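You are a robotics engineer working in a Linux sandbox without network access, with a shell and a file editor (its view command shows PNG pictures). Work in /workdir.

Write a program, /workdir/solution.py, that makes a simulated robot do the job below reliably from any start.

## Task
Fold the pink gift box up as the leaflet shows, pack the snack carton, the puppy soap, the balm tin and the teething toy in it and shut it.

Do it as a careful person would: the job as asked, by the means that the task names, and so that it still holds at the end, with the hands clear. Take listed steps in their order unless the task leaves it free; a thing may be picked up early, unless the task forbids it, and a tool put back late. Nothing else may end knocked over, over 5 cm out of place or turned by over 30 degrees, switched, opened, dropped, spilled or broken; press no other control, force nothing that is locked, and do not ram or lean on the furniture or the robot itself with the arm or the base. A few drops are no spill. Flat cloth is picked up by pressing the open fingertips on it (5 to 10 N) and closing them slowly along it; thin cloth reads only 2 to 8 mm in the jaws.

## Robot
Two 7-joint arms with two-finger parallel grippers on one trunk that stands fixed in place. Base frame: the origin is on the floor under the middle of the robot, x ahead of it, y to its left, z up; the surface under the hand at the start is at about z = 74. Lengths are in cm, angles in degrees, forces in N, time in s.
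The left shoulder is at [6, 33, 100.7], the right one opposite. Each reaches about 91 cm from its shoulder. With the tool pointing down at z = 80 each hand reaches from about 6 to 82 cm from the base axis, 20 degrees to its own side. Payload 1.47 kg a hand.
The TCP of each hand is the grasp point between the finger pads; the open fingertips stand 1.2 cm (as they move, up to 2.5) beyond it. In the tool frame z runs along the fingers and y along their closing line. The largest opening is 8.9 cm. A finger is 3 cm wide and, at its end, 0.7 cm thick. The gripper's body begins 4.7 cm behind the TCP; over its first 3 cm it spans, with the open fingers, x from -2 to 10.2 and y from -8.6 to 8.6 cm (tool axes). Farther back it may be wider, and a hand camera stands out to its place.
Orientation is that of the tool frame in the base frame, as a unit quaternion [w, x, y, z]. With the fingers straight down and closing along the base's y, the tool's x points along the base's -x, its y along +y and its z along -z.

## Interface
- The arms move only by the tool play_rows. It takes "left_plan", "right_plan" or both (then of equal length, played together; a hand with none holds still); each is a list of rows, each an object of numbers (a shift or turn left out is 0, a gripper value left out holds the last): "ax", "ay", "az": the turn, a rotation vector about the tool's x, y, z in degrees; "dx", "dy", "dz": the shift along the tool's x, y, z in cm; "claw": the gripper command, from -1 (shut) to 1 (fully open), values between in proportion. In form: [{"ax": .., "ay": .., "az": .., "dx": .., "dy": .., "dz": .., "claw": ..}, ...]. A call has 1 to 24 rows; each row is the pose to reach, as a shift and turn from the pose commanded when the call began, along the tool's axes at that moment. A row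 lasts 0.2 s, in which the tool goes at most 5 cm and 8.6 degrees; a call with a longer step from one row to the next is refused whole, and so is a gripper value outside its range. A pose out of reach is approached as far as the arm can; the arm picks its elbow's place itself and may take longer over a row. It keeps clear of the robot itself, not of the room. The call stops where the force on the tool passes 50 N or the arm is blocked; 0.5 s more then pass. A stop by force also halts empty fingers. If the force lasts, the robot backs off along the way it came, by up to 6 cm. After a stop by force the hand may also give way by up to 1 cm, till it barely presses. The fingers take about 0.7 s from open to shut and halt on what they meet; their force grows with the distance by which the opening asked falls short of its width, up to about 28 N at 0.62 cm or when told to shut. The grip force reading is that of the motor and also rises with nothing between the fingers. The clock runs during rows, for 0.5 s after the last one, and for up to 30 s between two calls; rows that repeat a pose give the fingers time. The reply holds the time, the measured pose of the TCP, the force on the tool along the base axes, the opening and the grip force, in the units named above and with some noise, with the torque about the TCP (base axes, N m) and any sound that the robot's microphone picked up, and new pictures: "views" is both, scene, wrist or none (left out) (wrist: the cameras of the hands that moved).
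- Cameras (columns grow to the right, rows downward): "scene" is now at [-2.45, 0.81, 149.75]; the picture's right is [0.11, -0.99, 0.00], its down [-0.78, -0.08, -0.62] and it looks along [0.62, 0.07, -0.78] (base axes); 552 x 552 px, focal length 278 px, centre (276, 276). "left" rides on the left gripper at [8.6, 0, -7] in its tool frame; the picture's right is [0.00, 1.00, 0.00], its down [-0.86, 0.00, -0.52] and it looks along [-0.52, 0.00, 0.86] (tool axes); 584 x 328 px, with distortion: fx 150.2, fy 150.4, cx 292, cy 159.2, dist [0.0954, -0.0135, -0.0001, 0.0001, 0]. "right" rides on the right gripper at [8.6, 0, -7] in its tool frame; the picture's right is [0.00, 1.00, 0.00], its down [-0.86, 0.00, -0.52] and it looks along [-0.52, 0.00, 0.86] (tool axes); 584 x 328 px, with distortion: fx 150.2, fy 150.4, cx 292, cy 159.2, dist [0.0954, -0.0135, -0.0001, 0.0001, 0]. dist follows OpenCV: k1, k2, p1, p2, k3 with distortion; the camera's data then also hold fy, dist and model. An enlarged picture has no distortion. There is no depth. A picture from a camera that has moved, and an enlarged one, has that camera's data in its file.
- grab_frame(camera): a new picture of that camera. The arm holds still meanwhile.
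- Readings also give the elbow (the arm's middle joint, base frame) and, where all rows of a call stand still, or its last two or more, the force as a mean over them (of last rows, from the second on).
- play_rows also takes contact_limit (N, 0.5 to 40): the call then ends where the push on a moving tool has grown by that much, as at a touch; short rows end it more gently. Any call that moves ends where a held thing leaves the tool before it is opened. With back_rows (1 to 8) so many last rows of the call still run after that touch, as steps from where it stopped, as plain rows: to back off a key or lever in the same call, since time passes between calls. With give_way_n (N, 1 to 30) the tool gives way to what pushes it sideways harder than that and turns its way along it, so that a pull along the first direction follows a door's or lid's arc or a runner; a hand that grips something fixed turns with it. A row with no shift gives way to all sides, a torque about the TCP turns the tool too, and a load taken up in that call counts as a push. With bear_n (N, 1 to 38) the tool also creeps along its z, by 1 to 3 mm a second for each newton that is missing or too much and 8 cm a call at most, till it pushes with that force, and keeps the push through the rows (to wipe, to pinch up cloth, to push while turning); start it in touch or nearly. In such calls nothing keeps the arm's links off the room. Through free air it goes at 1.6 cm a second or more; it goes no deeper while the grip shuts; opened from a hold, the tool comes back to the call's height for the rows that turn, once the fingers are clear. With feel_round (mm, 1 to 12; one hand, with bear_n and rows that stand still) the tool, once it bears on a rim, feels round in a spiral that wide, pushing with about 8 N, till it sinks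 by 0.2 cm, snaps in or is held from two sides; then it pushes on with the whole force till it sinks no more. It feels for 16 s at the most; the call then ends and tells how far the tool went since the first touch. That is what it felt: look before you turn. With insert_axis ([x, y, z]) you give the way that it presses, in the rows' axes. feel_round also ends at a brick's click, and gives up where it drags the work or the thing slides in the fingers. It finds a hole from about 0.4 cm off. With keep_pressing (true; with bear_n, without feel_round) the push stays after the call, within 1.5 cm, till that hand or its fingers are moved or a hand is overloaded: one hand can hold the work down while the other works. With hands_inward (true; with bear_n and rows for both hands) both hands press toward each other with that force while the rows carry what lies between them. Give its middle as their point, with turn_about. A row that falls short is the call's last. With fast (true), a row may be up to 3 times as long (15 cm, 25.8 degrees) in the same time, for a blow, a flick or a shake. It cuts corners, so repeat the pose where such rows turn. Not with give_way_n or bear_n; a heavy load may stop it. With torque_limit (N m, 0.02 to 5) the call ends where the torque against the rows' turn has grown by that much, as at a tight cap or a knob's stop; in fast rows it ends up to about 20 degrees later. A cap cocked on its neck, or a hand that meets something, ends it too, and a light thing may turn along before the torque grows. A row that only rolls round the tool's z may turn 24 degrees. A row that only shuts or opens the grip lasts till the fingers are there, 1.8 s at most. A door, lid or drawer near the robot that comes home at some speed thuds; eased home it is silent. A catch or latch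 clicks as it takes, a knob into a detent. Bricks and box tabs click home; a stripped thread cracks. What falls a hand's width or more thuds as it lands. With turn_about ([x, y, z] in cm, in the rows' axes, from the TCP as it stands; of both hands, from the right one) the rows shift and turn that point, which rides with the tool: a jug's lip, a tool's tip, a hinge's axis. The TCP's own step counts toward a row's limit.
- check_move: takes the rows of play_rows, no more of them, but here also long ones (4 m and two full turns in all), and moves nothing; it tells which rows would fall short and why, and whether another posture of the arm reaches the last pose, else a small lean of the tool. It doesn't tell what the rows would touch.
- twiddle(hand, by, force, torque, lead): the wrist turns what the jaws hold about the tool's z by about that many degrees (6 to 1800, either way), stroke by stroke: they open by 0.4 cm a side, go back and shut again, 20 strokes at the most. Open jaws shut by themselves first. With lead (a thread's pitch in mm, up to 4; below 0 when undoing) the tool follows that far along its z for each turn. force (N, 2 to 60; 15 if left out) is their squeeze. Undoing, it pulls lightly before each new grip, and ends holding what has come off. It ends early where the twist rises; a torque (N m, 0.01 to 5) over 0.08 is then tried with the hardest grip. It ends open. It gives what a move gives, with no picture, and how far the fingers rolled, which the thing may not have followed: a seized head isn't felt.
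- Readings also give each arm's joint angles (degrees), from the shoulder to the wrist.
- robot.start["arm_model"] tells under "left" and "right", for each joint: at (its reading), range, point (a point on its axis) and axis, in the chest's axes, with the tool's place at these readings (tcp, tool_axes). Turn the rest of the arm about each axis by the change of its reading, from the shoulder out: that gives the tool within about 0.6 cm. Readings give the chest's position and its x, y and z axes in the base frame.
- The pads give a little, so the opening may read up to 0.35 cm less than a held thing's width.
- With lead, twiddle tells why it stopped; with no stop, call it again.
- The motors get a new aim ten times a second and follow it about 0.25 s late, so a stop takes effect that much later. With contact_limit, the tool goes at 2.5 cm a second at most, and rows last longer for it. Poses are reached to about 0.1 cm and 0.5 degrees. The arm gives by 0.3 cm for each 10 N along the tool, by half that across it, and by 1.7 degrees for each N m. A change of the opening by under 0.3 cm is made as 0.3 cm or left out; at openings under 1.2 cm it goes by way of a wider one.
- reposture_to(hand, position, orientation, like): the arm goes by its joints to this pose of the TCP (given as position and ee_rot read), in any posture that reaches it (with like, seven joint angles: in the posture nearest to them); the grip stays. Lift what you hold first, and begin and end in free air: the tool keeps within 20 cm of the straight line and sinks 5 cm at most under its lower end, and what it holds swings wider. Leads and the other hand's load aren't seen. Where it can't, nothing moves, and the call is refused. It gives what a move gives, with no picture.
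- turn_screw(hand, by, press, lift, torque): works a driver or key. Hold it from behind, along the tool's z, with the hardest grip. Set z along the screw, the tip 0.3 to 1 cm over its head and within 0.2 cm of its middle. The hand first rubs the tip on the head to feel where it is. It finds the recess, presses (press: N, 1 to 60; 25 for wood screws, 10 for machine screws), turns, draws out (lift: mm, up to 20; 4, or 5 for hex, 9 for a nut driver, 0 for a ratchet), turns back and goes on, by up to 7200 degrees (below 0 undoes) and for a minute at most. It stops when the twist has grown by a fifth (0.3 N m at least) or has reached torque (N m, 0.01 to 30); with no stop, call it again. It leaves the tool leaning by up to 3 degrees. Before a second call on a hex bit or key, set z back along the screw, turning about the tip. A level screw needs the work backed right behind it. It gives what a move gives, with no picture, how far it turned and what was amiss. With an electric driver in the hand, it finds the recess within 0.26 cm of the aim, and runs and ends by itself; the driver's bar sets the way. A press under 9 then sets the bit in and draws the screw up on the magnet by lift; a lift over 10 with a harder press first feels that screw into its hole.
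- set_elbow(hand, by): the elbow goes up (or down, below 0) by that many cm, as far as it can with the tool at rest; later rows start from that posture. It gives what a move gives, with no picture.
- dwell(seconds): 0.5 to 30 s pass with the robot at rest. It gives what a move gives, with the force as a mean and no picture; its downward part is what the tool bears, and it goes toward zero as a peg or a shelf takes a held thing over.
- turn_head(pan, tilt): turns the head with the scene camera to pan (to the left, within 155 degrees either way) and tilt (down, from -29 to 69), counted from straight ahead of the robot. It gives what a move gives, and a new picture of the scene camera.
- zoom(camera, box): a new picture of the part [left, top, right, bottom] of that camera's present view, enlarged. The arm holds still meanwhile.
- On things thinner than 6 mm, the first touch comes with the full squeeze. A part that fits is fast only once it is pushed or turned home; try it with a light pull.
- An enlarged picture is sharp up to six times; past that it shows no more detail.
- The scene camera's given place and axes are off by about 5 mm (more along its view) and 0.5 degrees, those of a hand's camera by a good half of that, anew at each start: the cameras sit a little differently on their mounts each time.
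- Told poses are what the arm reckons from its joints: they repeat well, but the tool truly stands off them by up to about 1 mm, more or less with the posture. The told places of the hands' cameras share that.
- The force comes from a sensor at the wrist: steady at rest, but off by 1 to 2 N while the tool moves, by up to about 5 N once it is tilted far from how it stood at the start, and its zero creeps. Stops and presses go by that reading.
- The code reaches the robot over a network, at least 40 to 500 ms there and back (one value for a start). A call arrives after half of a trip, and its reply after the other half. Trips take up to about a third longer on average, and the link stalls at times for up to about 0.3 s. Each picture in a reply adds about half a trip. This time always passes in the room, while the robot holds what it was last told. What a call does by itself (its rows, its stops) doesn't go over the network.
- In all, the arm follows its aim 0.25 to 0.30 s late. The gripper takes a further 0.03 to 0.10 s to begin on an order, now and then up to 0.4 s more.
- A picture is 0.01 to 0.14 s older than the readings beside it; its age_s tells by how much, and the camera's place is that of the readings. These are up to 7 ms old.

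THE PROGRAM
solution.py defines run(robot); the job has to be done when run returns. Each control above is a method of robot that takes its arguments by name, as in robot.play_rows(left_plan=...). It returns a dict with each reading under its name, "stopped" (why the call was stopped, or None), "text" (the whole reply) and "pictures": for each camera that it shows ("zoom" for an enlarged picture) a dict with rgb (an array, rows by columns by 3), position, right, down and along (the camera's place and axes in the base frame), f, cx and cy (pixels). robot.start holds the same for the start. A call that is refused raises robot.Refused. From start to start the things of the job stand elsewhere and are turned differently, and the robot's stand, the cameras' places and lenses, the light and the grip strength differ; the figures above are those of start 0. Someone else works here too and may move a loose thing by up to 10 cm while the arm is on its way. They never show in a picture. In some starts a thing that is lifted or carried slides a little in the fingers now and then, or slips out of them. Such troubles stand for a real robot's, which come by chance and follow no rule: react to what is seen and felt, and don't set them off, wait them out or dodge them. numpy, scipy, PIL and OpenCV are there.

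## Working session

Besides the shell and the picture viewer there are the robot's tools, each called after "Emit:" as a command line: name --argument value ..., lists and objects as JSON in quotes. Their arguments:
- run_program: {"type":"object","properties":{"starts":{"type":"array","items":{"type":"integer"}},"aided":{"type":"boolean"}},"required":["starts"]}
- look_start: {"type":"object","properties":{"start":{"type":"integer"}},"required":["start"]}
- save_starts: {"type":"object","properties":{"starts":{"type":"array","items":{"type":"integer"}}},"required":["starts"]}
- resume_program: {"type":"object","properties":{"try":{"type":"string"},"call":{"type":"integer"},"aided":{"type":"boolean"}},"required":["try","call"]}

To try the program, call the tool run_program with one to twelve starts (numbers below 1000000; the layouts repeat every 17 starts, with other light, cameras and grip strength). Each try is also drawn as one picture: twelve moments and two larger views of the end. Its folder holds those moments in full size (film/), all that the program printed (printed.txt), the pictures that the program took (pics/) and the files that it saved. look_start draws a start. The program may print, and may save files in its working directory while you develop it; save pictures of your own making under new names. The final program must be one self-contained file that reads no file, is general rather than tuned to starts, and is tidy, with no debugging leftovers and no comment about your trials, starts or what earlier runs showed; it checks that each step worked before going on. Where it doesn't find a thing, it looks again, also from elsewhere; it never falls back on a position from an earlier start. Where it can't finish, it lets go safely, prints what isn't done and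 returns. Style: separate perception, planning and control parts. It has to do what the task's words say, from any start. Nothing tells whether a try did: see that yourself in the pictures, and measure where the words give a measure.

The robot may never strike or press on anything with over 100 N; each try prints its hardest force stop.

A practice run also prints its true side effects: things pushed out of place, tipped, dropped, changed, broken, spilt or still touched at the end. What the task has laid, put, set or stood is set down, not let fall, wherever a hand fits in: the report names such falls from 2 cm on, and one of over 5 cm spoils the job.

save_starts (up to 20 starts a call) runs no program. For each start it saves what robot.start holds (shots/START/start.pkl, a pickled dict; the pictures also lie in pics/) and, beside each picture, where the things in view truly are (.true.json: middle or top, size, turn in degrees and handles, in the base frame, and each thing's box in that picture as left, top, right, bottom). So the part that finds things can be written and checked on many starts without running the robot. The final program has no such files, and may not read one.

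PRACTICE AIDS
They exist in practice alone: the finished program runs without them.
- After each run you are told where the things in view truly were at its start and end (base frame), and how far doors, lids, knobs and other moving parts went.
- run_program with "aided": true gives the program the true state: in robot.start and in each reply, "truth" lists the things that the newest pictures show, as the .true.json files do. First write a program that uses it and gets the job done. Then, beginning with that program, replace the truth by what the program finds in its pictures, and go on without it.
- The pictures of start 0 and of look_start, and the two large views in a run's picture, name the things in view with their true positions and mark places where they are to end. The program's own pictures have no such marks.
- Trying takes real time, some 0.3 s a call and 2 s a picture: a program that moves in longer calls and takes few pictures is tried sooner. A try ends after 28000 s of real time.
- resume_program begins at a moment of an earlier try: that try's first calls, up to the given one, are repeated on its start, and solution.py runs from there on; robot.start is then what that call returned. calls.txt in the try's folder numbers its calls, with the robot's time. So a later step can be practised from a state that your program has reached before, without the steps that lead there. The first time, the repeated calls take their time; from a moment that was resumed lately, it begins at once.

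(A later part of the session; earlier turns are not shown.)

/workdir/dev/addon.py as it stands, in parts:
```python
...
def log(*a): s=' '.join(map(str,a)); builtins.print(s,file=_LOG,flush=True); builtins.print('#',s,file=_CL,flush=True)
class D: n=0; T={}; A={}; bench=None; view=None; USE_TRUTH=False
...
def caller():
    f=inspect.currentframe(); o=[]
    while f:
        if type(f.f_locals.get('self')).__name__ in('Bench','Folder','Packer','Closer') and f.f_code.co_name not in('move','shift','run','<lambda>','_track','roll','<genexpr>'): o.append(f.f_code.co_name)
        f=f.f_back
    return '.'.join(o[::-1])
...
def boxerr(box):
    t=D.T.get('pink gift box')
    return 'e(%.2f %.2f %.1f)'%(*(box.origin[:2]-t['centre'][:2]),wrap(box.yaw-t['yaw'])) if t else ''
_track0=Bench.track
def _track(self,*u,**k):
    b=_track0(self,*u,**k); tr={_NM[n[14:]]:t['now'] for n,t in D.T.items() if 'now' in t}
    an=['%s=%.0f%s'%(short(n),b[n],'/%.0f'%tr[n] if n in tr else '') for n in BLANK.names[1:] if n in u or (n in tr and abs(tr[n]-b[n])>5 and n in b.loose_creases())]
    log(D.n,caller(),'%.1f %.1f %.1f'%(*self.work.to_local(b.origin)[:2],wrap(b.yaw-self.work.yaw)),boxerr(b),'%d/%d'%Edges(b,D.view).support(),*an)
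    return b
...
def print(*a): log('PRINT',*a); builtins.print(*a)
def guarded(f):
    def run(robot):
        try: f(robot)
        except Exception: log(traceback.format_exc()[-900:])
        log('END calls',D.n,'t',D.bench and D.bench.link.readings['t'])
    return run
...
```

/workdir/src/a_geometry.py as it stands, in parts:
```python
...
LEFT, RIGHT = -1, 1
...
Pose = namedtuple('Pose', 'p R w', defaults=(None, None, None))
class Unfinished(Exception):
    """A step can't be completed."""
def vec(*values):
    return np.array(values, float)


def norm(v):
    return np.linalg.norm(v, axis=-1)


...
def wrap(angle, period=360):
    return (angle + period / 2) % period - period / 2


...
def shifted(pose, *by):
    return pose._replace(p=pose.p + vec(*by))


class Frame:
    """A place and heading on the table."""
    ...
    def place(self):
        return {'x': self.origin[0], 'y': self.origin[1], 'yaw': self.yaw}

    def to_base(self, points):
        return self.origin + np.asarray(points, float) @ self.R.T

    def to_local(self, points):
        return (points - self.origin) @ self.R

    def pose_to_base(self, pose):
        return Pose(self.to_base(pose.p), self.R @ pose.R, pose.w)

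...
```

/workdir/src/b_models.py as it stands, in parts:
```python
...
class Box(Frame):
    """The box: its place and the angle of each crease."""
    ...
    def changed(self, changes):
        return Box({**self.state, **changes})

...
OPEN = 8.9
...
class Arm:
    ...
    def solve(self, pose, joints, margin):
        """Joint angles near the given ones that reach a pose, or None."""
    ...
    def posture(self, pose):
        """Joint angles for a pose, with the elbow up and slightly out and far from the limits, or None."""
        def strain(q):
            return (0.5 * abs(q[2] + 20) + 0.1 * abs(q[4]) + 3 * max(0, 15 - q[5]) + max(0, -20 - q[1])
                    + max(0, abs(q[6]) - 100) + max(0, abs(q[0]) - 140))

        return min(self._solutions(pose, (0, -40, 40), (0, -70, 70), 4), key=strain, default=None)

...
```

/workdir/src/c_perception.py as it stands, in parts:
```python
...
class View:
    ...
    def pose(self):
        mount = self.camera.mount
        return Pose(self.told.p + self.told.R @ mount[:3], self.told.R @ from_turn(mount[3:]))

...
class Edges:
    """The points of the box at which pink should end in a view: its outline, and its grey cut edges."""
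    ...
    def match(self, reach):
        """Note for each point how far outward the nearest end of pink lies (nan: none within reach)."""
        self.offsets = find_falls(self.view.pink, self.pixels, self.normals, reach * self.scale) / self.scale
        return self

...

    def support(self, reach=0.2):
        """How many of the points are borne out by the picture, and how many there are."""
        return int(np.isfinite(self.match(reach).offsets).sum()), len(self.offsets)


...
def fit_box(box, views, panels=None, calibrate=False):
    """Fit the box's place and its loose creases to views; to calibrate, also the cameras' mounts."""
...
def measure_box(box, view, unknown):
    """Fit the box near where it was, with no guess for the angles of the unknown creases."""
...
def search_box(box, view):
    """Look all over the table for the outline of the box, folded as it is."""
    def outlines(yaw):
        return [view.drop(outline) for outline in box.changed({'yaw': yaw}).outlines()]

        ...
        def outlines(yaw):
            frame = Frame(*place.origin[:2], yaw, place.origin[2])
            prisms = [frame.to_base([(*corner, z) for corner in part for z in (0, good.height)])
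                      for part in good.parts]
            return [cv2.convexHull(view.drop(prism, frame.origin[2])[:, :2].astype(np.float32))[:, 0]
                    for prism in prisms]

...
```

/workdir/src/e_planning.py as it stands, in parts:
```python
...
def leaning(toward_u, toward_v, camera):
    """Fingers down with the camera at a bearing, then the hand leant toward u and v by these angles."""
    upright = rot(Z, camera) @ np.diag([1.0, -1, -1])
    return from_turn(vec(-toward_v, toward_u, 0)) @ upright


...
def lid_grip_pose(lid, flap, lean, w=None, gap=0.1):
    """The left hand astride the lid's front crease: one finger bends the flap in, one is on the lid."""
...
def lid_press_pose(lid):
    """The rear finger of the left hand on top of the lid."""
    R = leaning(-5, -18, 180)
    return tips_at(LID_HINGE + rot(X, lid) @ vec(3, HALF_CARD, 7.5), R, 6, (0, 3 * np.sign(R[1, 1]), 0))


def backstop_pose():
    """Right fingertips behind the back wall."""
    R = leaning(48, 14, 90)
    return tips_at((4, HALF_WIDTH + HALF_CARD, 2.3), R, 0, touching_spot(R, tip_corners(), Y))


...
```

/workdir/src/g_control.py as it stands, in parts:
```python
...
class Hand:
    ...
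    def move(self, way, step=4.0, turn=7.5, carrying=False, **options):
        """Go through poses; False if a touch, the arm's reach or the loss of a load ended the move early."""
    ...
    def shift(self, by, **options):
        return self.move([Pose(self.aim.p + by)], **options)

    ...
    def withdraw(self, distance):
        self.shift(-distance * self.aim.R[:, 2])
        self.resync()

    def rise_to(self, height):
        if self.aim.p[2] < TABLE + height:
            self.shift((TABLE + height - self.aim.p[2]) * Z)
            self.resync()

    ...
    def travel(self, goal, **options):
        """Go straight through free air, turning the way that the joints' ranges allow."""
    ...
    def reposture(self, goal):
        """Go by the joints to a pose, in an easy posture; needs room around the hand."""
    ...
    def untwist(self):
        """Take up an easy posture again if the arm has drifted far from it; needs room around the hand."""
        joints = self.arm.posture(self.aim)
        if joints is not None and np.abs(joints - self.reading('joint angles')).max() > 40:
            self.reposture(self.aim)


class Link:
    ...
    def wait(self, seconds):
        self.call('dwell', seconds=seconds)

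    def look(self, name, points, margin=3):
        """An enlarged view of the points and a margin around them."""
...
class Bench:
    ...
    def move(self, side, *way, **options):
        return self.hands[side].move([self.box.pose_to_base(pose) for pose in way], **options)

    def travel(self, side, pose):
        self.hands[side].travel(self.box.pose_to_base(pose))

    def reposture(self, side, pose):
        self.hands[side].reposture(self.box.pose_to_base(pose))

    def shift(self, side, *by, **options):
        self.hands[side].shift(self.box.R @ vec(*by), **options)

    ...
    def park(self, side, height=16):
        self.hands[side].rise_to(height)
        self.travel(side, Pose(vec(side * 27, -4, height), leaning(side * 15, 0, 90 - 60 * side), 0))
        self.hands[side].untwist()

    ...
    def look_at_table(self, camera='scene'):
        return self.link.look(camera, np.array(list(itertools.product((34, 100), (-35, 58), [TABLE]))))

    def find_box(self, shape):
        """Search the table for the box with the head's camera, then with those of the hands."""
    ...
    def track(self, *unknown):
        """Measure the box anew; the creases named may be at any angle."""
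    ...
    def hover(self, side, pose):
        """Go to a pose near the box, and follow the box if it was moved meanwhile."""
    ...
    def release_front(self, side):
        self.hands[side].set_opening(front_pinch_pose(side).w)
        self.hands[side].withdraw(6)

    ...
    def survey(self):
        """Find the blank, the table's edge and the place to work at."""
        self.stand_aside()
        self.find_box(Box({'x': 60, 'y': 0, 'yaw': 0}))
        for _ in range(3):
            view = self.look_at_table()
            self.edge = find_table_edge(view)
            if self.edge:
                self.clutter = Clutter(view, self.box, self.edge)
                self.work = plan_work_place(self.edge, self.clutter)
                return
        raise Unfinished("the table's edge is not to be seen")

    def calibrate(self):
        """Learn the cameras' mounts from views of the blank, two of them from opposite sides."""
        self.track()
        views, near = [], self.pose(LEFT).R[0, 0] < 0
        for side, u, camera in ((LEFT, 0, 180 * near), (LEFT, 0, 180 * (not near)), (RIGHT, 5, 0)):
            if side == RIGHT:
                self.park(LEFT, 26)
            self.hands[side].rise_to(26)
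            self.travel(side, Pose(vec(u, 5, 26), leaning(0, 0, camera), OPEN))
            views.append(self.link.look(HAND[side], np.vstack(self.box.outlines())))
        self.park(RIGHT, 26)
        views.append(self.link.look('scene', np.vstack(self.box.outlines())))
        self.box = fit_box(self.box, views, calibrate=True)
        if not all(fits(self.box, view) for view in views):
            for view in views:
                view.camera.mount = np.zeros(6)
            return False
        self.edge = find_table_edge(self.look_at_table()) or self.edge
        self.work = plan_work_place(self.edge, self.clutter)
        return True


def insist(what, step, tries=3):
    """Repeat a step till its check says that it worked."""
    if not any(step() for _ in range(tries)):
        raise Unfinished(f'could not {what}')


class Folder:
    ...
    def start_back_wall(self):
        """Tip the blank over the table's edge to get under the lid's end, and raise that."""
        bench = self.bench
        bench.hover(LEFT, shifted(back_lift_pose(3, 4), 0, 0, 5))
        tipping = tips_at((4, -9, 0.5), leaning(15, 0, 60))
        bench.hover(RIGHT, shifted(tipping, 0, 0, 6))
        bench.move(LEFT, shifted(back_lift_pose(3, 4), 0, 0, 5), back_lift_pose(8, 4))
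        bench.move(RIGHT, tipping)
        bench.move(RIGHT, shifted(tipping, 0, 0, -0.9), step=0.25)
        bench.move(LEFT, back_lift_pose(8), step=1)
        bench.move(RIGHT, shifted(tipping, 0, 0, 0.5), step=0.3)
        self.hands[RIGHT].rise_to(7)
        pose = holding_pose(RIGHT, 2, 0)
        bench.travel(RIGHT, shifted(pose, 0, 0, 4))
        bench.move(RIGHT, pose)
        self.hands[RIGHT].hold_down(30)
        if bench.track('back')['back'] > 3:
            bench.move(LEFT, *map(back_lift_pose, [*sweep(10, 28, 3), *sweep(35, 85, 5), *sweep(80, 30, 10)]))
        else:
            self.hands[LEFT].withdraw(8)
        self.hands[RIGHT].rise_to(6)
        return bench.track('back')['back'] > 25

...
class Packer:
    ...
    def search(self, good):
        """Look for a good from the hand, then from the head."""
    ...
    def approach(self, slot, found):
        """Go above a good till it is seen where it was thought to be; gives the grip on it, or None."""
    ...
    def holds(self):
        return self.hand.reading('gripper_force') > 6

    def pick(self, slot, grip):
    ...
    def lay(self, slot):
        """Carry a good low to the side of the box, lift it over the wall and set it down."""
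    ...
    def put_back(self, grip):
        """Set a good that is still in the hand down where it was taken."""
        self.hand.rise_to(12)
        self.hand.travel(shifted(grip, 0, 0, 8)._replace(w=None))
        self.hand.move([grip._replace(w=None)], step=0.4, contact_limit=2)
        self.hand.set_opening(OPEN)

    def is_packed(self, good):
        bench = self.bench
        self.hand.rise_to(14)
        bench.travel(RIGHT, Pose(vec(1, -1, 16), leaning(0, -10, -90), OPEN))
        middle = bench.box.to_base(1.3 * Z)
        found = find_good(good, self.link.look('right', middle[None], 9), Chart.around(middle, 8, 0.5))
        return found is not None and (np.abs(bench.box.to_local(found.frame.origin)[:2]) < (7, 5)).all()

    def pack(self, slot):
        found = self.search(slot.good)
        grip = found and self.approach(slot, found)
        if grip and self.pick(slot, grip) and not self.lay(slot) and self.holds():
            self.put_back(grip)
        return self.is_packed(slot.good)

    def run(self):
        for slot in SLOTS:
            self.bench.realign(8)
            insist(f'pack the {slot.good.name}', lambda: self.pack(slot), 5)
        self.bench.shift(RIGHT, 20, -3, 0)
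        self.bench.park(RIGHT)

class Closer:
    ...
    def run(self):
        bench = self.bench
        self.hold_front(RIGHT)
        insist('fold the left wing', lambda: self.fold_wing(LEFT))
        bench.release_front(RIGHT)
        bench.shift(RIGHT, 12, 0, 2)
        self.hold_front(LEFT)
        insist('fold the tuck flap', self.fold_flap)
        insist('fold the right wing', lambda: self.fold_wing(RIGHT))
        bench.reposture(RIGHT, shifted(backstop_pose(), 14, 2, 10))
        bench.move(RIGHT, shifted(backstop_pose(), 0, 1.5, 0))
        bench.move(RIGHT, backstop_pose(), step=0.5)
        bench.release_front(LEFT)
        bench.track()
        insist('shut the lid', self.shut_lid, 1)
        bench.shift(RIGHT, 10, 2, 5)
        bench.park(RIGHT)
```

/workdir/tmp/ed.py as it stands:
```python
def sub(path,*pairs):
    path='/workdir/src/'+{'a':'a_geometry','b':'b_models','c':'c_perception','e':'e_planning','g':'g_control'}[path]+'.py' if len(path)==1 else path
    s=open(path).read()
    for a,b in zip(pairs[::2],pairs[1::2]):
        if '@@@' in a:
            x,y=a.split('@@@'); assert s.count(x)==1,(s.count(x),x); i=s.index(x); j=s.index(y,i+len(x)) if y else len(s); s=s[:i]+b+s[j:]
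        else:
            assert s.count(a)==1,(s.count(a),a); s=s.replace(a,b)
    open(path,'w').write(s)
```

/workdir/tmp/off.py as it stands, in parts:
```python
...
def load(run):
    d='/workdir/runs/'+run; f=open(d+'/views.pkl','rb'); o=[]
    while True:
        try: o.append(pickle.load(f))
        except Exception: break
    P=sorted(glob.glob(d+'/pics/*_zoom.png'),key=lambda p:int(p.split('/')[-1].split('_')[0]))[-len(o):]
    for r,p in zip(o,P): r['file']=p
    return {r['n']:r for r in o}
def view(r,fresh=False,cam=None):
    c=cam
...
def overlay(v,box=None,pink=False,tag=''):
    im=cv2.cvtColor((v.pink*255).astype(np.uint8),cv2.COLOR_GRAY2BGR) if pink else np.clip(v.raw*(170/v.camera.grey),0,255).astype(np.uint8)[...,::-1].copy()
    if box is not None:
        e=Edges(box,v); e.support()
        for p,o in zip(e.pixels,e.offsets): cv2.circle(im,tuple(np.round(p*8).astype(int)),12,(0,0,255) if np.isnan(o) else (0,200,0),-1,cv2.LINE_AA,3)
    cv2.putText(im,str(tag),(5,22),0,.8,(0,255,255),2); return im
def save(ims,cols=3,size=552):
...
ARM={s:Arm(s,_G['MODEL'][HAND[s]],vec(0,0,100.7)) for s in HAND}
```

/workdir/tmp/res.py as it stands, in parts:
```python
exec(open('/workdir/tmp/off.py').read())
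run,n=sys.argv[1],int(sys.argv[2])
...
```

Emit:
resume_program --try "039_start5" --call 230 --aided true

```text
start 5: the program ran to its end; ended at 889 s after 169 calls; force stops 0; side effects: none; picture: runs/042_start5/film.png
truly, at the start (base frame, cm): pink gift box middle [55.5, 22.3, 74.1], turned -88.0 degrees; snack carton middle [59.9, -24.0, 75.8], turned -159.0 degrees; pink gift box inside top [55.9, 22.3, 74.3], turned -88.0 degrees; puppy soap middle [65.9, -29.1, 75.7], turned -152.0 degrees; balm tin middle [60.9, -16.2, 75.7], turned -156.0 degrees; teething toy middle [54.9, -11.8, 75.7], turned -151.0 degrees; pink gift box right front ear middle [47.3, 10.8, 74.1], turned to -0.0 degrees (shut 90.0, open 0.0); pink gift box front wall middle [46.7, 21.9, 74.1], turned to 0.0 degrees (shut 90.0, open 0.0); pink gift box right outer wall middle [56.0, 10.6, 74.1], turned to -0.0 degrees (shut 90.0, open 0.0); pink gift box right wall top middle [56.1, 7.3, 74.1], turned to 0.0 degrees (shut 90.0, open 0.0); pink gift box right inner wall middle [56.3, 4.2, 74.1], turned to 0.0 degrees (shut 90.0, open 0.0); gift goods board middle [60.1, -20.7, 74.6], turned -156.0 degrees; pink gift box left front ear middle [46.4, 33.0, 74.1], turned to -0.0 degrees (shut 90.0, open 0.0); pink gift box right back ear middle [64.6, 11.6, 74.1], turned to 0.0 degrees (shut 90.0, open 0.0); pink gift box back wall middle [64.3, 22.7, 74.1], turned to -0.0 degrees (shut 90.0, open 0.0); pink gift box left outer wall middle [55.0, 34.0, 74.1], turned to -0.0 degrees (shut 90.0, open 0.0)
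truly, at the end (base frame, cm): pink gift box middle [48.8, 16.9, 74.1], turned -90.0 degrees; snack carton middle [51.0, 13.2, 75.3], turned 0.0 degrees; teething toy middle [46.1, 14.5, 75.2], turned -91.0 degrees; pink gift box back wall middle [54.7, 16.9, 77.1], turned to 91.0 degrees (shut 90.0, open 0.0); pink gift box right back ear middle [52.0, 8.4, 76.9], turned to 89.5 degrees (shut 90.0, open 0.0); pink gift box right lid wing middle [48.8, 9.7, 77.6], turned to 101.8 degrees (shut 90.0, open 0.0); pink gift box right inner wall middle [48.8, 8.7, 77.1], turned to 86.3 degrees (shut 90.0, open 0.0); pink gift box right outer wall middle [48.8, 8.1, 77.1], turned to 89.6 degrees (shut 90.0, open 0.0); pink gift box right wall top middle [48.8, 8.4, 79.9], turned to 93.8 degrees (shut 90.0, open 0.0); pink gift box lid middle [48.9, 16.9, 79.7], turned to 91.3 degrees (shut 90.0, open 0.0); pink gift box right front ear middle [45.5, 8.4, 76.9], turned to 89.5 degrees (shut 90.0, open 0.0); pink gift box left lid wing middle [48.9, 24.2, 77.6], turned to 101.9 degrees (shut 90.0, open 0.0); pink gift box tuck flap middle [43.2, 17.0, 76.9], turned to 88.2 degrees (shut 90.0, open 0.0); pink gift box left inner wall middle [48.9, 25.1, 77.0], turned to 85.8 degrees (shut 90.0, open 0.0); pink gift box front wall middle [42.9, 17.0, 77.0], turned to 89.4 degrees (shut 90.0, open 0.0); pink gift box left wall top middle [48.9, 25.4, 79.9], turned to 94.4 degrees (shut 90.0, open 0.0)
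truly, parts that move: pink gift box right front ear turns from 90 (shut) to 0 (open) degrees: -0 at the start, -0 to 89.5 on the way, 89.5 at the end; pink gift box front wall turns from 90 (shut) to 0 (open) degrees: 0 at the start, 0 to 90.2 on the way, 89.4 at the end; pink gift box right outer wall turns from 90 (shut) to 0 (open) degrees: -0 at the start, -0 to 89.6 on the way, 89.6 at the end; pink gift box right wall top turns from 90 (shut) to 0 (open) degrees: 0 at the start, 0 to 93.9 on the way, 93.8 at the end; pink gift box right inner wall turns from 90 (shut) to 0 (open) degrees: 0 at the start, 0 to 86.4 on the way, 86.3 at the end; pink gift box left front ear turns from 90 (shut) to 0 (open) degrees: -0 at the start, -0 to 89.5 on the way, 89.5 at the end; pink gift box right back ear turns from 90 (shut) to 0 (open) degrees: 0 at the start, 0 to 89.5 on the way, 89.5 at the end; pink gift box back wall turns from 90 (shut) to 0 (open) degrees: -0 at the start, -0 to 91.3 on the way, 91 at the end
```

```bash
cd /workdir; tmp/lg 042_start5; grep grip runs/042_start5/detail.txt | tr '\n' ' '
```

```text
232  1.5 7.2 -0.1 e(0.06 0.09 0.1) 339/363
238 pack.search carton board [40.42 10.81] e [0.25 0.09] 5
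241 pack.approach carton board [40.51 10.5 ] e [-0.06  0.  ] 0
248 pack.lay 0.0 0.0 -0.0 e(0.06 0.08 0.1) 339/363
251 pack.lay row 4 (right hand): TOUCH
256 pack.is_packed carton box [3.43 2.42] e [ 0.49 -0.04] 2
259 pack.search soap board [45.89 16.91] e [ 0.35 -0.28] 2
262 pack.approach soap board [45.74 16.66] e [ 0.1  -0.13] 5
270 pack.is_packed soap NOT FOUND
273 pack.search soap board [40.95 12.28] e [ 0.31 -0.15] 2
276 pack.approach soap board [40.73 11.89] e [-0.08  0.07] 1
282 pack.lay -0.6 0.1 1.7 e(0.01 0.05 -0.2) 332/365
285 pack.lay row 4 (right hand): TOUCH
290 pack.is_packed soap box [-3.13  3.65] e [ 0.36 -0.1 ] 8
293 pack.search tin board [33.8  10.79] e [ 0.28 -0.18] -34
295 pack.approach tin board [33.74 10.6 ] e [ 0.09 -0.13] -54
301 pack.lay -0.5 0.1 1.8 e(0.02 0.13 -0.1) 332/365
309 pack.is_packed tin box [-3.74 -1.18] e [ 0.02 -0.16] -67
312 pack.search toy board [29.15  4.59] e [-0.05 -0.15] -4
315 pack.approach toy board [28.97  4.5 ] e [-0.14  0.03] 2
321 pack.lay -0.5 0.1 1.7 e(0.01 0.13 -0.2) 332/365
324 pack.lay row 4 (right hand): TOUCH
329 pack.is_packed toy box [ 2.76 -3.04] e [ 0.26 -0.03] -2
337 hold_front.pinch_front.hover -0.6 0.0 1.7 e(0.01 0.17 -0.2) 262/290
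341 hold_front -0.7 0.3 1.5 e(0.04 0.13 -0.4) 222/266
350 fold_wing -0.7 0.4 1.4 e(0.06 0.10 0.5) 222/256 flap=7/1 Lw=103/172
351 release_front right SHORT 1.3 cm 1 deg [ 61.  35. -12. 104.  20.  38. 124.]
352 release_front right SHORT 1.3 cm 1 deg [ 62.  28. -14. 104.  18.  44. 125.]
357 hold_front.pinch_front.hover -0.6 0.3 1.6 e(0.00 -0.02 -0.3) 200/221
361 hold_front -0.6 0.4 1.4 e(-0.00 0.11 -0.5) 167/195
370 fold_flap -0.6 0.4 1.2 e(-0.00 0.09 0.3) 152/229 flap=53/48
379 fold_wing -0.7 0.5 1.6 e(-0.03 0.09 -0.3) 207/268 flap=53/47 Rw=102/172
384 release_front left SHORT 1.5 cm 1 deg [ 34.   8. -17. 146.  23.  27.  88.]
385 release_front left SHORT 1.4 cm 0 deg [ 33.  -3. -19. 145.  12.  37.  96.]
386  -0.6 0.3 1.5 e(-0.05 0.01 0.6) 143/229 flap=53/47 Rfe=82/90
399 shut_lid -0.6 -0.4 -0.3 e(0.07 0.15 -0.2) 252/285 lid=69/91
Traceback (most recent call last):
<run_path>.Unfinished: could not shut the lid
END calls 399 t 888.7
   grip 10.4 4.17    grip 10.5 4.17    grip 10.1 4.17    grip 18.4 6.0    grip 0.0 5.53    grip 17.9 6.04    grip 18.7 6.04    grip 18.2 6.04    grip 18.3 4.35    grip 18.8 4.35    grip 18.2 4.35    grip 15.8 7.12    grip 16.5 7.12    grip 15.9 7.12 
```

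```bash
cd /workdir; grep -v '^#' runs/042_start5/detail.txt | awk '($1>=263 && $1<=269) || $1>=380' | cut -c1-170; grep '^# 26[3-9]' runs/042_start5/detail.txt;  python3 -c "
exec(open('tmp/off.py').read())
R=load('042_start5')
b=Box(R[399]['state'])
save([overlay(view(R[n]),None,tag=n) for n in (262,276,329)]+[overlay(view(R[n]),fit_box(Box(R[n]['state']),[view(R[n])]),tag=n) for n in (379,386,399)])
"
```

```text
   grip 10.4 4.17
   grip 10.5 4.17
   grip 10.1 4.17
263 pack.pick R F-0,-1,-1 w7.63 |32,33,-25,107,-17,33,-96
264 pack.pick R F-0,-0,-1 w7.63 |33,37,-26,107,-15,30,-96
265 pack.pick R F-1,-0,2 w6.00 |33,37,-26,107,-15,30,-96
   grip 18.4 6.0
266 pack.pick R F-0,-0,-2 w6.00 soap(65.9,-29.2,78.5 y-146 t0) |33,33,-26,107,-16,33,-97
267 pack.lay.carry R F-0,-0,-1 w5.53 soap(61.3,-24.3,75.7 y-141 t0) |46,22,-27,124,-28,28,-88
   grip 0.0 5.53
268 pack.is_packed R F-0,-0,-1 w5.53 |46,12,-26,122,-27,39,-92
269 pack.is_packed.travel R F0,-0,-1 w8.87 box(49.3,17.0,74.1 y-88 t0) carton(51.3,13.6,75.3 y2 t0) |52,32,-1,85,-8,56,-124
   grip 17.9 6.04
   grip 18.7 6.04
   grip 18.2 6.04
   grip 18.3 4.35
   grip 18.8 4.35
   grip 18.2 4.35
   grip 15.8 7.12
   grip 16.5 7.12
   grip 15.9 7.12
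380 reposture R F1,0,-1 w5.80 Rw=102 |23,39,-13,85,61,75,-16
381 reposture R F1,0,-0 w0.00 |23,39,-13,85,60,75,-16
382  R F1,-0,-0 w0.00 |32,57,-7,71,67,63,-12
383  R F3,-0,-1 w0.00 |32,54,-7,76,67,61,-14
384 release_front L F-0,0,0 w2.40 box(49.6,17.1,74.1 y-89 t0) carton(51.8,13.4,75.3 y2 t0) soap(52.9,20.6,75.2 y-89 t0) toy(46.9,14.5,75.2 y-88 t0) |33,7,-16,145,23,26,88
385 release_front L F0,0,0 w2.40 |33,-3,-19,145,12,36,96
387 shut_lid L F0,0,0 w2.40 |29,-18,-15,128,3,67,105
388 shut_lid L F0,0,0 w0.00 |31,5,-12,106,7,66,107
389 shut_lid L F-0,0,4 w4.76 flap=84 back=91 lid=19 |31,5,-11,117,7,55,107
390 shut_lid L F-3,-0,3 w4.11 box(49.8,17.0,74.1 y-88 t0) carton(52.1,13.4,75.3 y2 t0) soap(53.1,20.5,75.2 y-89 t0) tin(48.7,21.3,75.2 y-146 t0) toy(47.1,14.5,75.2 y-88 t
391 shut_lid L F-5,0,4 w3.93 box(49.9,17.1,74.1 y-89 t0) soap(53.3,20.6,75.2 y-90 t0) tin(48.9,21.4,75.2 y-147 t0) toy(47.2,14.6,75.2 y-89 t0) flap=113 lid=55 |32,-3,-7,1
392 shut_lid L F-4,1,5 w5.08 flap=115 lid=67 |31,0,-7,147,-12,13,127
393 shut_lid L F1,-0,2 w5.92 box(48.9,16.9,74.1 y-90 t0) carton(51.1,13.2,75.3 y0 t0) soap(52.5,20.3,75.2 y-92 t0) tin(48.1,21.3,75.2 y-148 t0) toy(46.1,14.5,75.2 y-91 t0
394 shut_lid L F0,-0,1 w5.92 flap=97 lid=82 |31,0,-6,151,-19,9,134
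395 shut_lid L F-1,0,4 w5.92 flap=88 lid=91 |31,2,-7,151,-21,7,136
396 shut_lid dwell
397 shut_lid L F-0,0,0 w5.88 |37,-15,-10,154,-16,23,132
398 shut_lid L F-0,0,0 w5.88 |24,-36,-31,158,-20,36,101
  File "solution.py", line 1760, in run
    try: f(robot)
         ~^^^^^^^
  File "solution.py", line 1788, in run
    b=resume(robot); b.work=Frame(**b.box.place()); Packer(b).run(); Closer(b).run()
                                                                     ~~~~~~~~~~~~~^^
  File "solution.py", line 1668, in run
    insist('shut the lid', self.shut_lid, 1)
    ~~~~~~^^^^^^^^^^^^^^^^^^^^^^^^^^^^^^^^^^
  File "solution.py", line 1247, in insist
    raise Unfinished(f'could not {what}')
<run_path>.Unfinished: could not shut the lid
# 267 pack.lay.carry stopped in row 7 (right hand): the held thing left the tool
```

View /workdir/tmp/a.png

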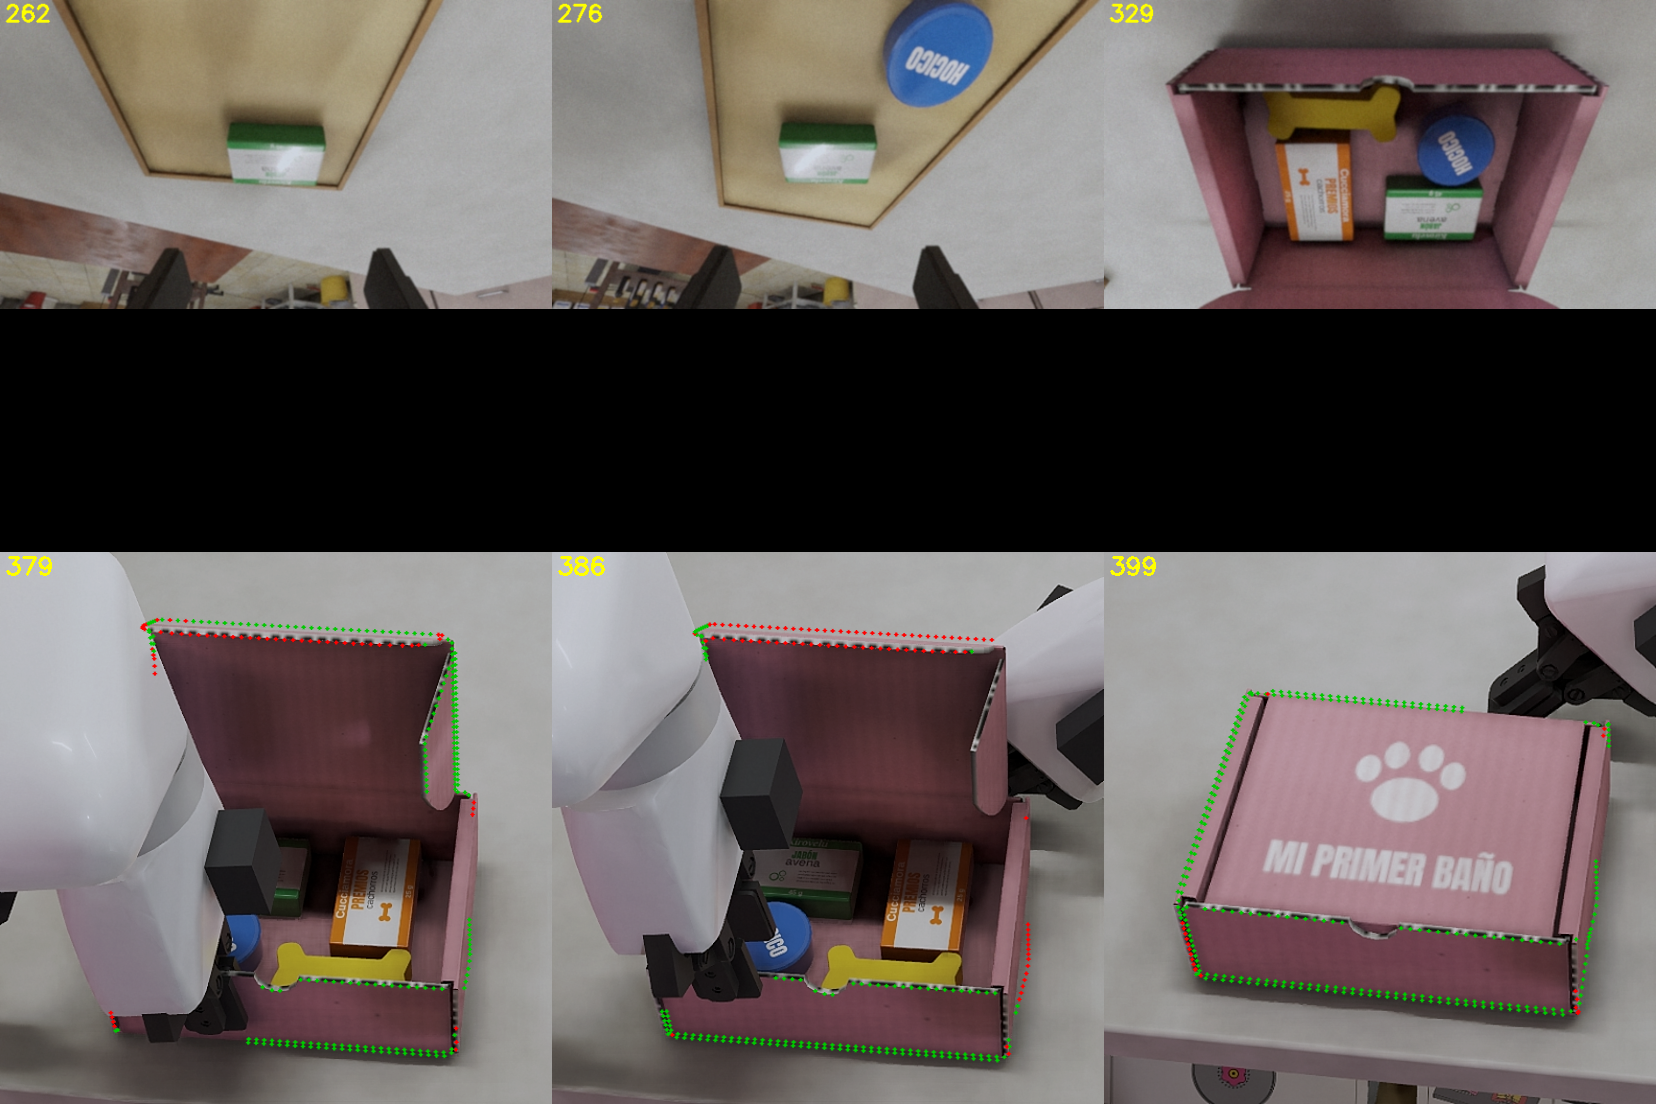

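```bash
cd /workdir
cat > tmp/t7.py <<'E'
exec(open('tmp/off.py').read())
def sup(box,v,reach=.3):
    e=Edges(box,v).match(reach); ok=np.isfinite(e.offsets); N=e.normals
    A=N.T@N+10*np.eye(2)*1; B=N[ok].T@N[ok]+5*np.eye(2)
    return '%.2f/%.2f'%(ok.mean(),np.linalg.eigvals(np.linalg.solve(A,B)).min())
for run,ns in (('042_start5',(337,341,350,357,361,370,379,386,399)),('039_start5',(9,13,45,53,71,141,186,196,217))):
  R=load(run)
  for n in ns:
    v=view(R[n]); b=fit_box(Box(R[n]['state']),[v]); o=[]
    for du,dv,dy in((3,0,0),(-3,0,0),(5,0,5),(-6,0,-8),(0,3,0),(0,-3.5,0),(4,4,15),(0,6,0)):
        g=fit_box(b.changed(Frame(*b.to_base((du,dv,0))[:2],b.yaw+dy).place()),[v]); e=norm(g.origin-b.origin)
        o.append('-' if e<.6 else sup(g,v))
    print(n,sup(b,v,.2),sup(b,v),'|',*o)
E
python3 tmp/t7.py
```

```text
337 0.90/0.81 0.97/0.94 | 0.46/0.14 - 0.44/0.13 0.32/0.04 0.57/0.48 - 0.21/0.15 0.34/0.26
341 0.83/0.72 0.93/0.88 | 0.38/0.11 - 0.35/0.11 0.36/0.16 0.54/0.44 0.20/0.05 0.07/0.12 0.27/0.19
350 0.87/0.80 0.94/0.88 | 0.37/0.06 0.34/0.04 0.36/0.06 0.36/0.13 0.62/0.47 - 0.10/0.12 0.61/0.46
357 0.90/0.67 0.94/0.77 | - - 0.61/0.16 0.39/0.30 0.56/0.48 - 0.14/0.14 0.24/0.18
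361 0.86/0.61 0.93/0.78 | - - 0.71/0.31 0.29/0.31 0.61/0.49 - 0.55/0.43 0.55/0.45
370 0.91/0.68 0.96/0.82 | - - 0.30/0.08 0.25/0.20 0.49/0.42 - 0.10/0.07 0.20/0.18
379 0.79/0.74 0.95/0.89 | 0.39/0.06 0.43/0.22 0.37/0.07 0.25/0.14 0.45/0.33 - 0.06/0.04 0.22/0.19
386 0.62/0.53 0.94/0.66 | 0.65/0.11 0.45/0.09 0.64/0.21 0.37/0.14 0.37/0.33 - 0.27/0.26 0.23/0.16
399 0.93/0.82 0.99/0.93 | 0.75/0.50 0.60/0.27 0.51/0.16 0.54/0.22 0.49/0.42 0.27/0.19 0.29/0.12 0.40/0.37
9 0.87/0.81 0.99/0.96 | - - - 0.17/0.07 - - 0.11/0.07 0.11/0.08
13 0.81/0.77 0.96/0.92 | - - 0.25/0.08 0.22/0.05 - - 0.10/0.12 0.11/0.09
45 0.66/0.64 0.68/0.65 | - - 0.27/0.06 0.23/0.10 0.26/0.22 0.10/0.04 0.21/0.19 0.26/0.22
53 0.99/0.94 1.00/0.96 | - - - 0.27/0.04 - - 0.19/0.15 0.11/0.11
71 0.96/0.86 1.00/0.95 | - - - 0.39/0.05 0.37/0.30 0.13/0.09 0.09/0.10 0.12/0.11
141 0.96/0.89 0.98/0.93 | - - - 0.33/0.08 0.52/0.47 0.12/0.08 0.15/0.10 0.14/0.12
186 0.96/0.87 0.97/0.89 | - - 0.57/0.12 0.51/0.16 0.58/0.52 0.07/0.04 0.25/0.07 0.04/0.07
196 0.98/0.90 0.99/0.94 | - - 0.53/0.08 0.46/0.04 0.54/0.49 - 0.23/0.07 0.11/0.11
217 0.94/0.74 0.95/0.76 | - - 0.53/0.12 0.53/0.17 0.51/0.20 0.03/0.05 0.28/0.09 0.04/0.07
```

```bash
cd /workdir; python3 - <<'E'
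exec(open('/workdir/tmp/ed.py').read())
sub('c',"def fits(box, view):@@@def scan_crease",'''def agreement(box, view):
    """The share of the box's edges that a view bears out."""
    found, count = Edges(box, view).support(0.3)
    return found / max(count, 60)


''',"def support(self, reach=0.2):","def support(self, reach):")
sub('g',"    def find_box(self, shape):@@@    def hover(",'''    def track(self, *unknown, camera='scene'):
        """Measure the box anew; the creases named may be at any angle.

        If it isn't where it was, search the table with the head's camera, then with those of the hands.
        """
        def measure(guess, name):
            view = self.link.look(name, np.vstack(guess.outlines()))
            box = measure_box(guess, view, unknown)
            return {agreement(box, view): box}

        fits = measure(self.box, camera)
        for name, enough in ((camera, 0.8), ('scene', 0.55), ('right', 0.55), ('left', 0.55)):
            if max(fits) < enough:
                fits.update(measure(search_box(self.box, self.look_at_table(name)), name))
        if max(fits) < 0.55:
            raise Unfinished('the box is not to be seen as it should be')
        self.box = fits[max(fits)]
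        return self.box

''',
"        self.find_box(Box({'x': 60, 'y': 0, 'yaw': 0}))\n","        self.box = search_box(Box({'x': 60, 'y': 0, 'yaw': 0}), self.look_at_table())\n        self.track()\n",
"if not all(fits(self.box, view) for view in views):","if min(agreement(self.box, view) for view in views) < 0.6:",
"""        bench = self.bench
        self.hand.rise_to(14)
        bench.travel(RIGHT, Pose(vec(1, -1, 16), leaning(0, -10, -90), OPEN))
""","""        bench, above = self.bench, Pose(vec(1, -1, 16), leaning(0, -10, -90), OPEN)
        self.hand.rise_to(14)
        if bench.pose(RIGHT).p[0] > 10:
            bench.travel(RIGHT, shifted(above, 27, -2, 4))
        bench.move(RIGHT, above)
""",
"        found = self.search(slot.good)\n@@@    def run(self):",'''        found = self.search(slot.good)
        if found is None or found.on == 'box':
            return self.is_packed(slot.good)
        grip = self.approach(slot, found)
        if grip and self.pick(slot, grip):
            if self.lay(slot):
                return self.is_packed(slot.good)
            if self.holds():
                self.put_back(grip)
        return False

''',
"    def shut_lid(self):@@@    def run(self):",'''    def back_up(self):
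        """Put the right fingers behind the box, so that it doesn't slide away."""
        bench = self.bench
        bench.reposture(RIGHT, shifted(backstop_pose(), 14, 2, 10))
        bench.track()
        bench.move(RIGHT, shifted(backstop_pose(), 0, 1.5, 0))
        bench.move(RIGHT, backstop_pose(), step=0.5)

    def straddle_lid(self):
        """Take the lid's front crease between the left fingers and bring the lid half way down."""
        bench, lid, flap = self.bench, self.bench.box['lid'], self.bench.box['flap']
        if lid < 20:
            stations = ((lid, flap, 0, 0), (lid + 3, 70, 0, 0), (lid + 5, 85, 0, 0), (lid + 5, 85, 0, 5),
                        (lid + 15, 86, 0, 5), (lid / 4 + 32, 88, 0), (40, 92, 8), (48, 100, 14))
        else:
            stations = ((lid - 5, 60, 8), (lid, 75, 10), (lid / 2 + 24, 88, 12), (48, 100, 14))
        way = [lid_grip_pose(*station) for station in stations]
        self.hands[LEFT].rise_to(way[0].p[2] + 4)
        bench.move(LEFT, shifted(way[0], 0, 0, 4))
        bench.move(LEFT, *way, step=0.55)

    def shut_lid(self):
        """Bend the flap in while the lid comes down, so that it enters behind the front wall."""
        bench = self.bench
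        self.straddle_lid()
        bench.move(LEFT, *(lid_grip_pose(50, flap, 17, gap=0.3) for flap in (110, 118, 122)), step=0.3)
        bench.move(LEFT, *(lid_grip_pose(lid, 122, 18, gap=0.3) for lid in (56, 62, 69)),
                   step=0.3, contact_limit=8)
        for lid in (73, 83, 91):
            bench.move(LEFT, lid_press_pose(lid), step=0.3, contact_limit=12)
        self.wait(5)
        self.hands[LEFT].withdraw(8)
        bench.shift(LEFT, -20, 0, 6)
        bench.shift(RIGHT, 12, 2, 6)
        bench.box = bench.box.changed({'lid': 90, 'flap': 90})
        bench.move(RIGHT, Pose(vec(18, 0, 16), leaning(37, 0, 0), OPEN))
        return bench.track('lid', camera='right')['lid'] > 84

''',
"        bench.reposture(RIGHT, shifted(backstop_pose(), 14, 2, 10))\n        bench.move(RIGHT, shifted(backstop_pose(), 0, 1.5, 0))\n        bench.move(RIGHT, backstop_pose(), step=0.5)\n        bench.release_front@@@",'''        bench.release_front(LEFT)
        insist('shut the lid', self.shut_lid)
        bench.park(RIGHT)


''',
"""        bench = self.bench
        self.straddle_lid()
""","""        bench = self.bench
        self.back_up()
        self.straddle_lid()
""")
sub('/workdir/dev/addon.py',"_fits0=fits@@@_survey0",'''_ag0=agreement
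def agreement(box,view):
    a=_ag0(box,view)
    if a<.8: log(D.n,caller(),'NOFIT',view.camera.name,'%.2f'%a,boxerr(box))
    return a
''',
"'%.1f %.1f %.1f'%(*self.work.to_local(b.origin)[:2],wrap(b.yaw-self.work.yaw))","'%.1f %.1f %.1f'%(*w.to_local(b.origin)[:2],wrap(b.yaw-w.yaw))",
"b=_track0(self,*u,**k);","b=_track0(self,*u,**k); w=self.work or b;",
"'%d/%d'%Edges(b,D.view).support()","'%.2f'%_ag0(b,D.view)")
sub('/workdir/tmp/off.py',"e.support()","e.support(.3)")
E
cat > dev/x1.py <<'E'
run=guarded(run)
E
./mk x1; python3 -c "
exec(open('tmp/off.py').read())
for s in ((46,60,8),(51,75,10),(49.5,88,12),(48,100,14),(32,88,0)): print(s,lid_grip_pose(*s).p,lid_grip_pose(*s).w)
for c in ((48.6,16),(59.5,16),(59.5,24)): print(ARM[1].posture(Frame(*c,-90).pose_to_base(Pose(vec(18, 0, 16), leaning(37, 0, 0), OPEN))))
"
```

```text
1793 solution.py
(46, 60, 8) [ 2.78 -3.94 15.8 ] 3.7094581611367077
(51, 75, 10) [ 2.78 -3.91 14.05] 4.357724913257325
(49.5, 88, 12) [ 2.78 -3.42 13.84] 4.316560214947334
(48, 100, 14) [ 2.77 -2.98 13.74] 4.105009747785725
(32, 88, 0) [ 2.79 -0.98 16.53] 4.036845236921577
[ 42.21   8.49 -16.28 125.5   56.56  43.38  74.69]
[ 37.13  26.53 -19.93 101.11  56.63  54.92  75.27]
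[ 41.32  32.   -16.99  93.21  56.52  51.67  82.92]
```

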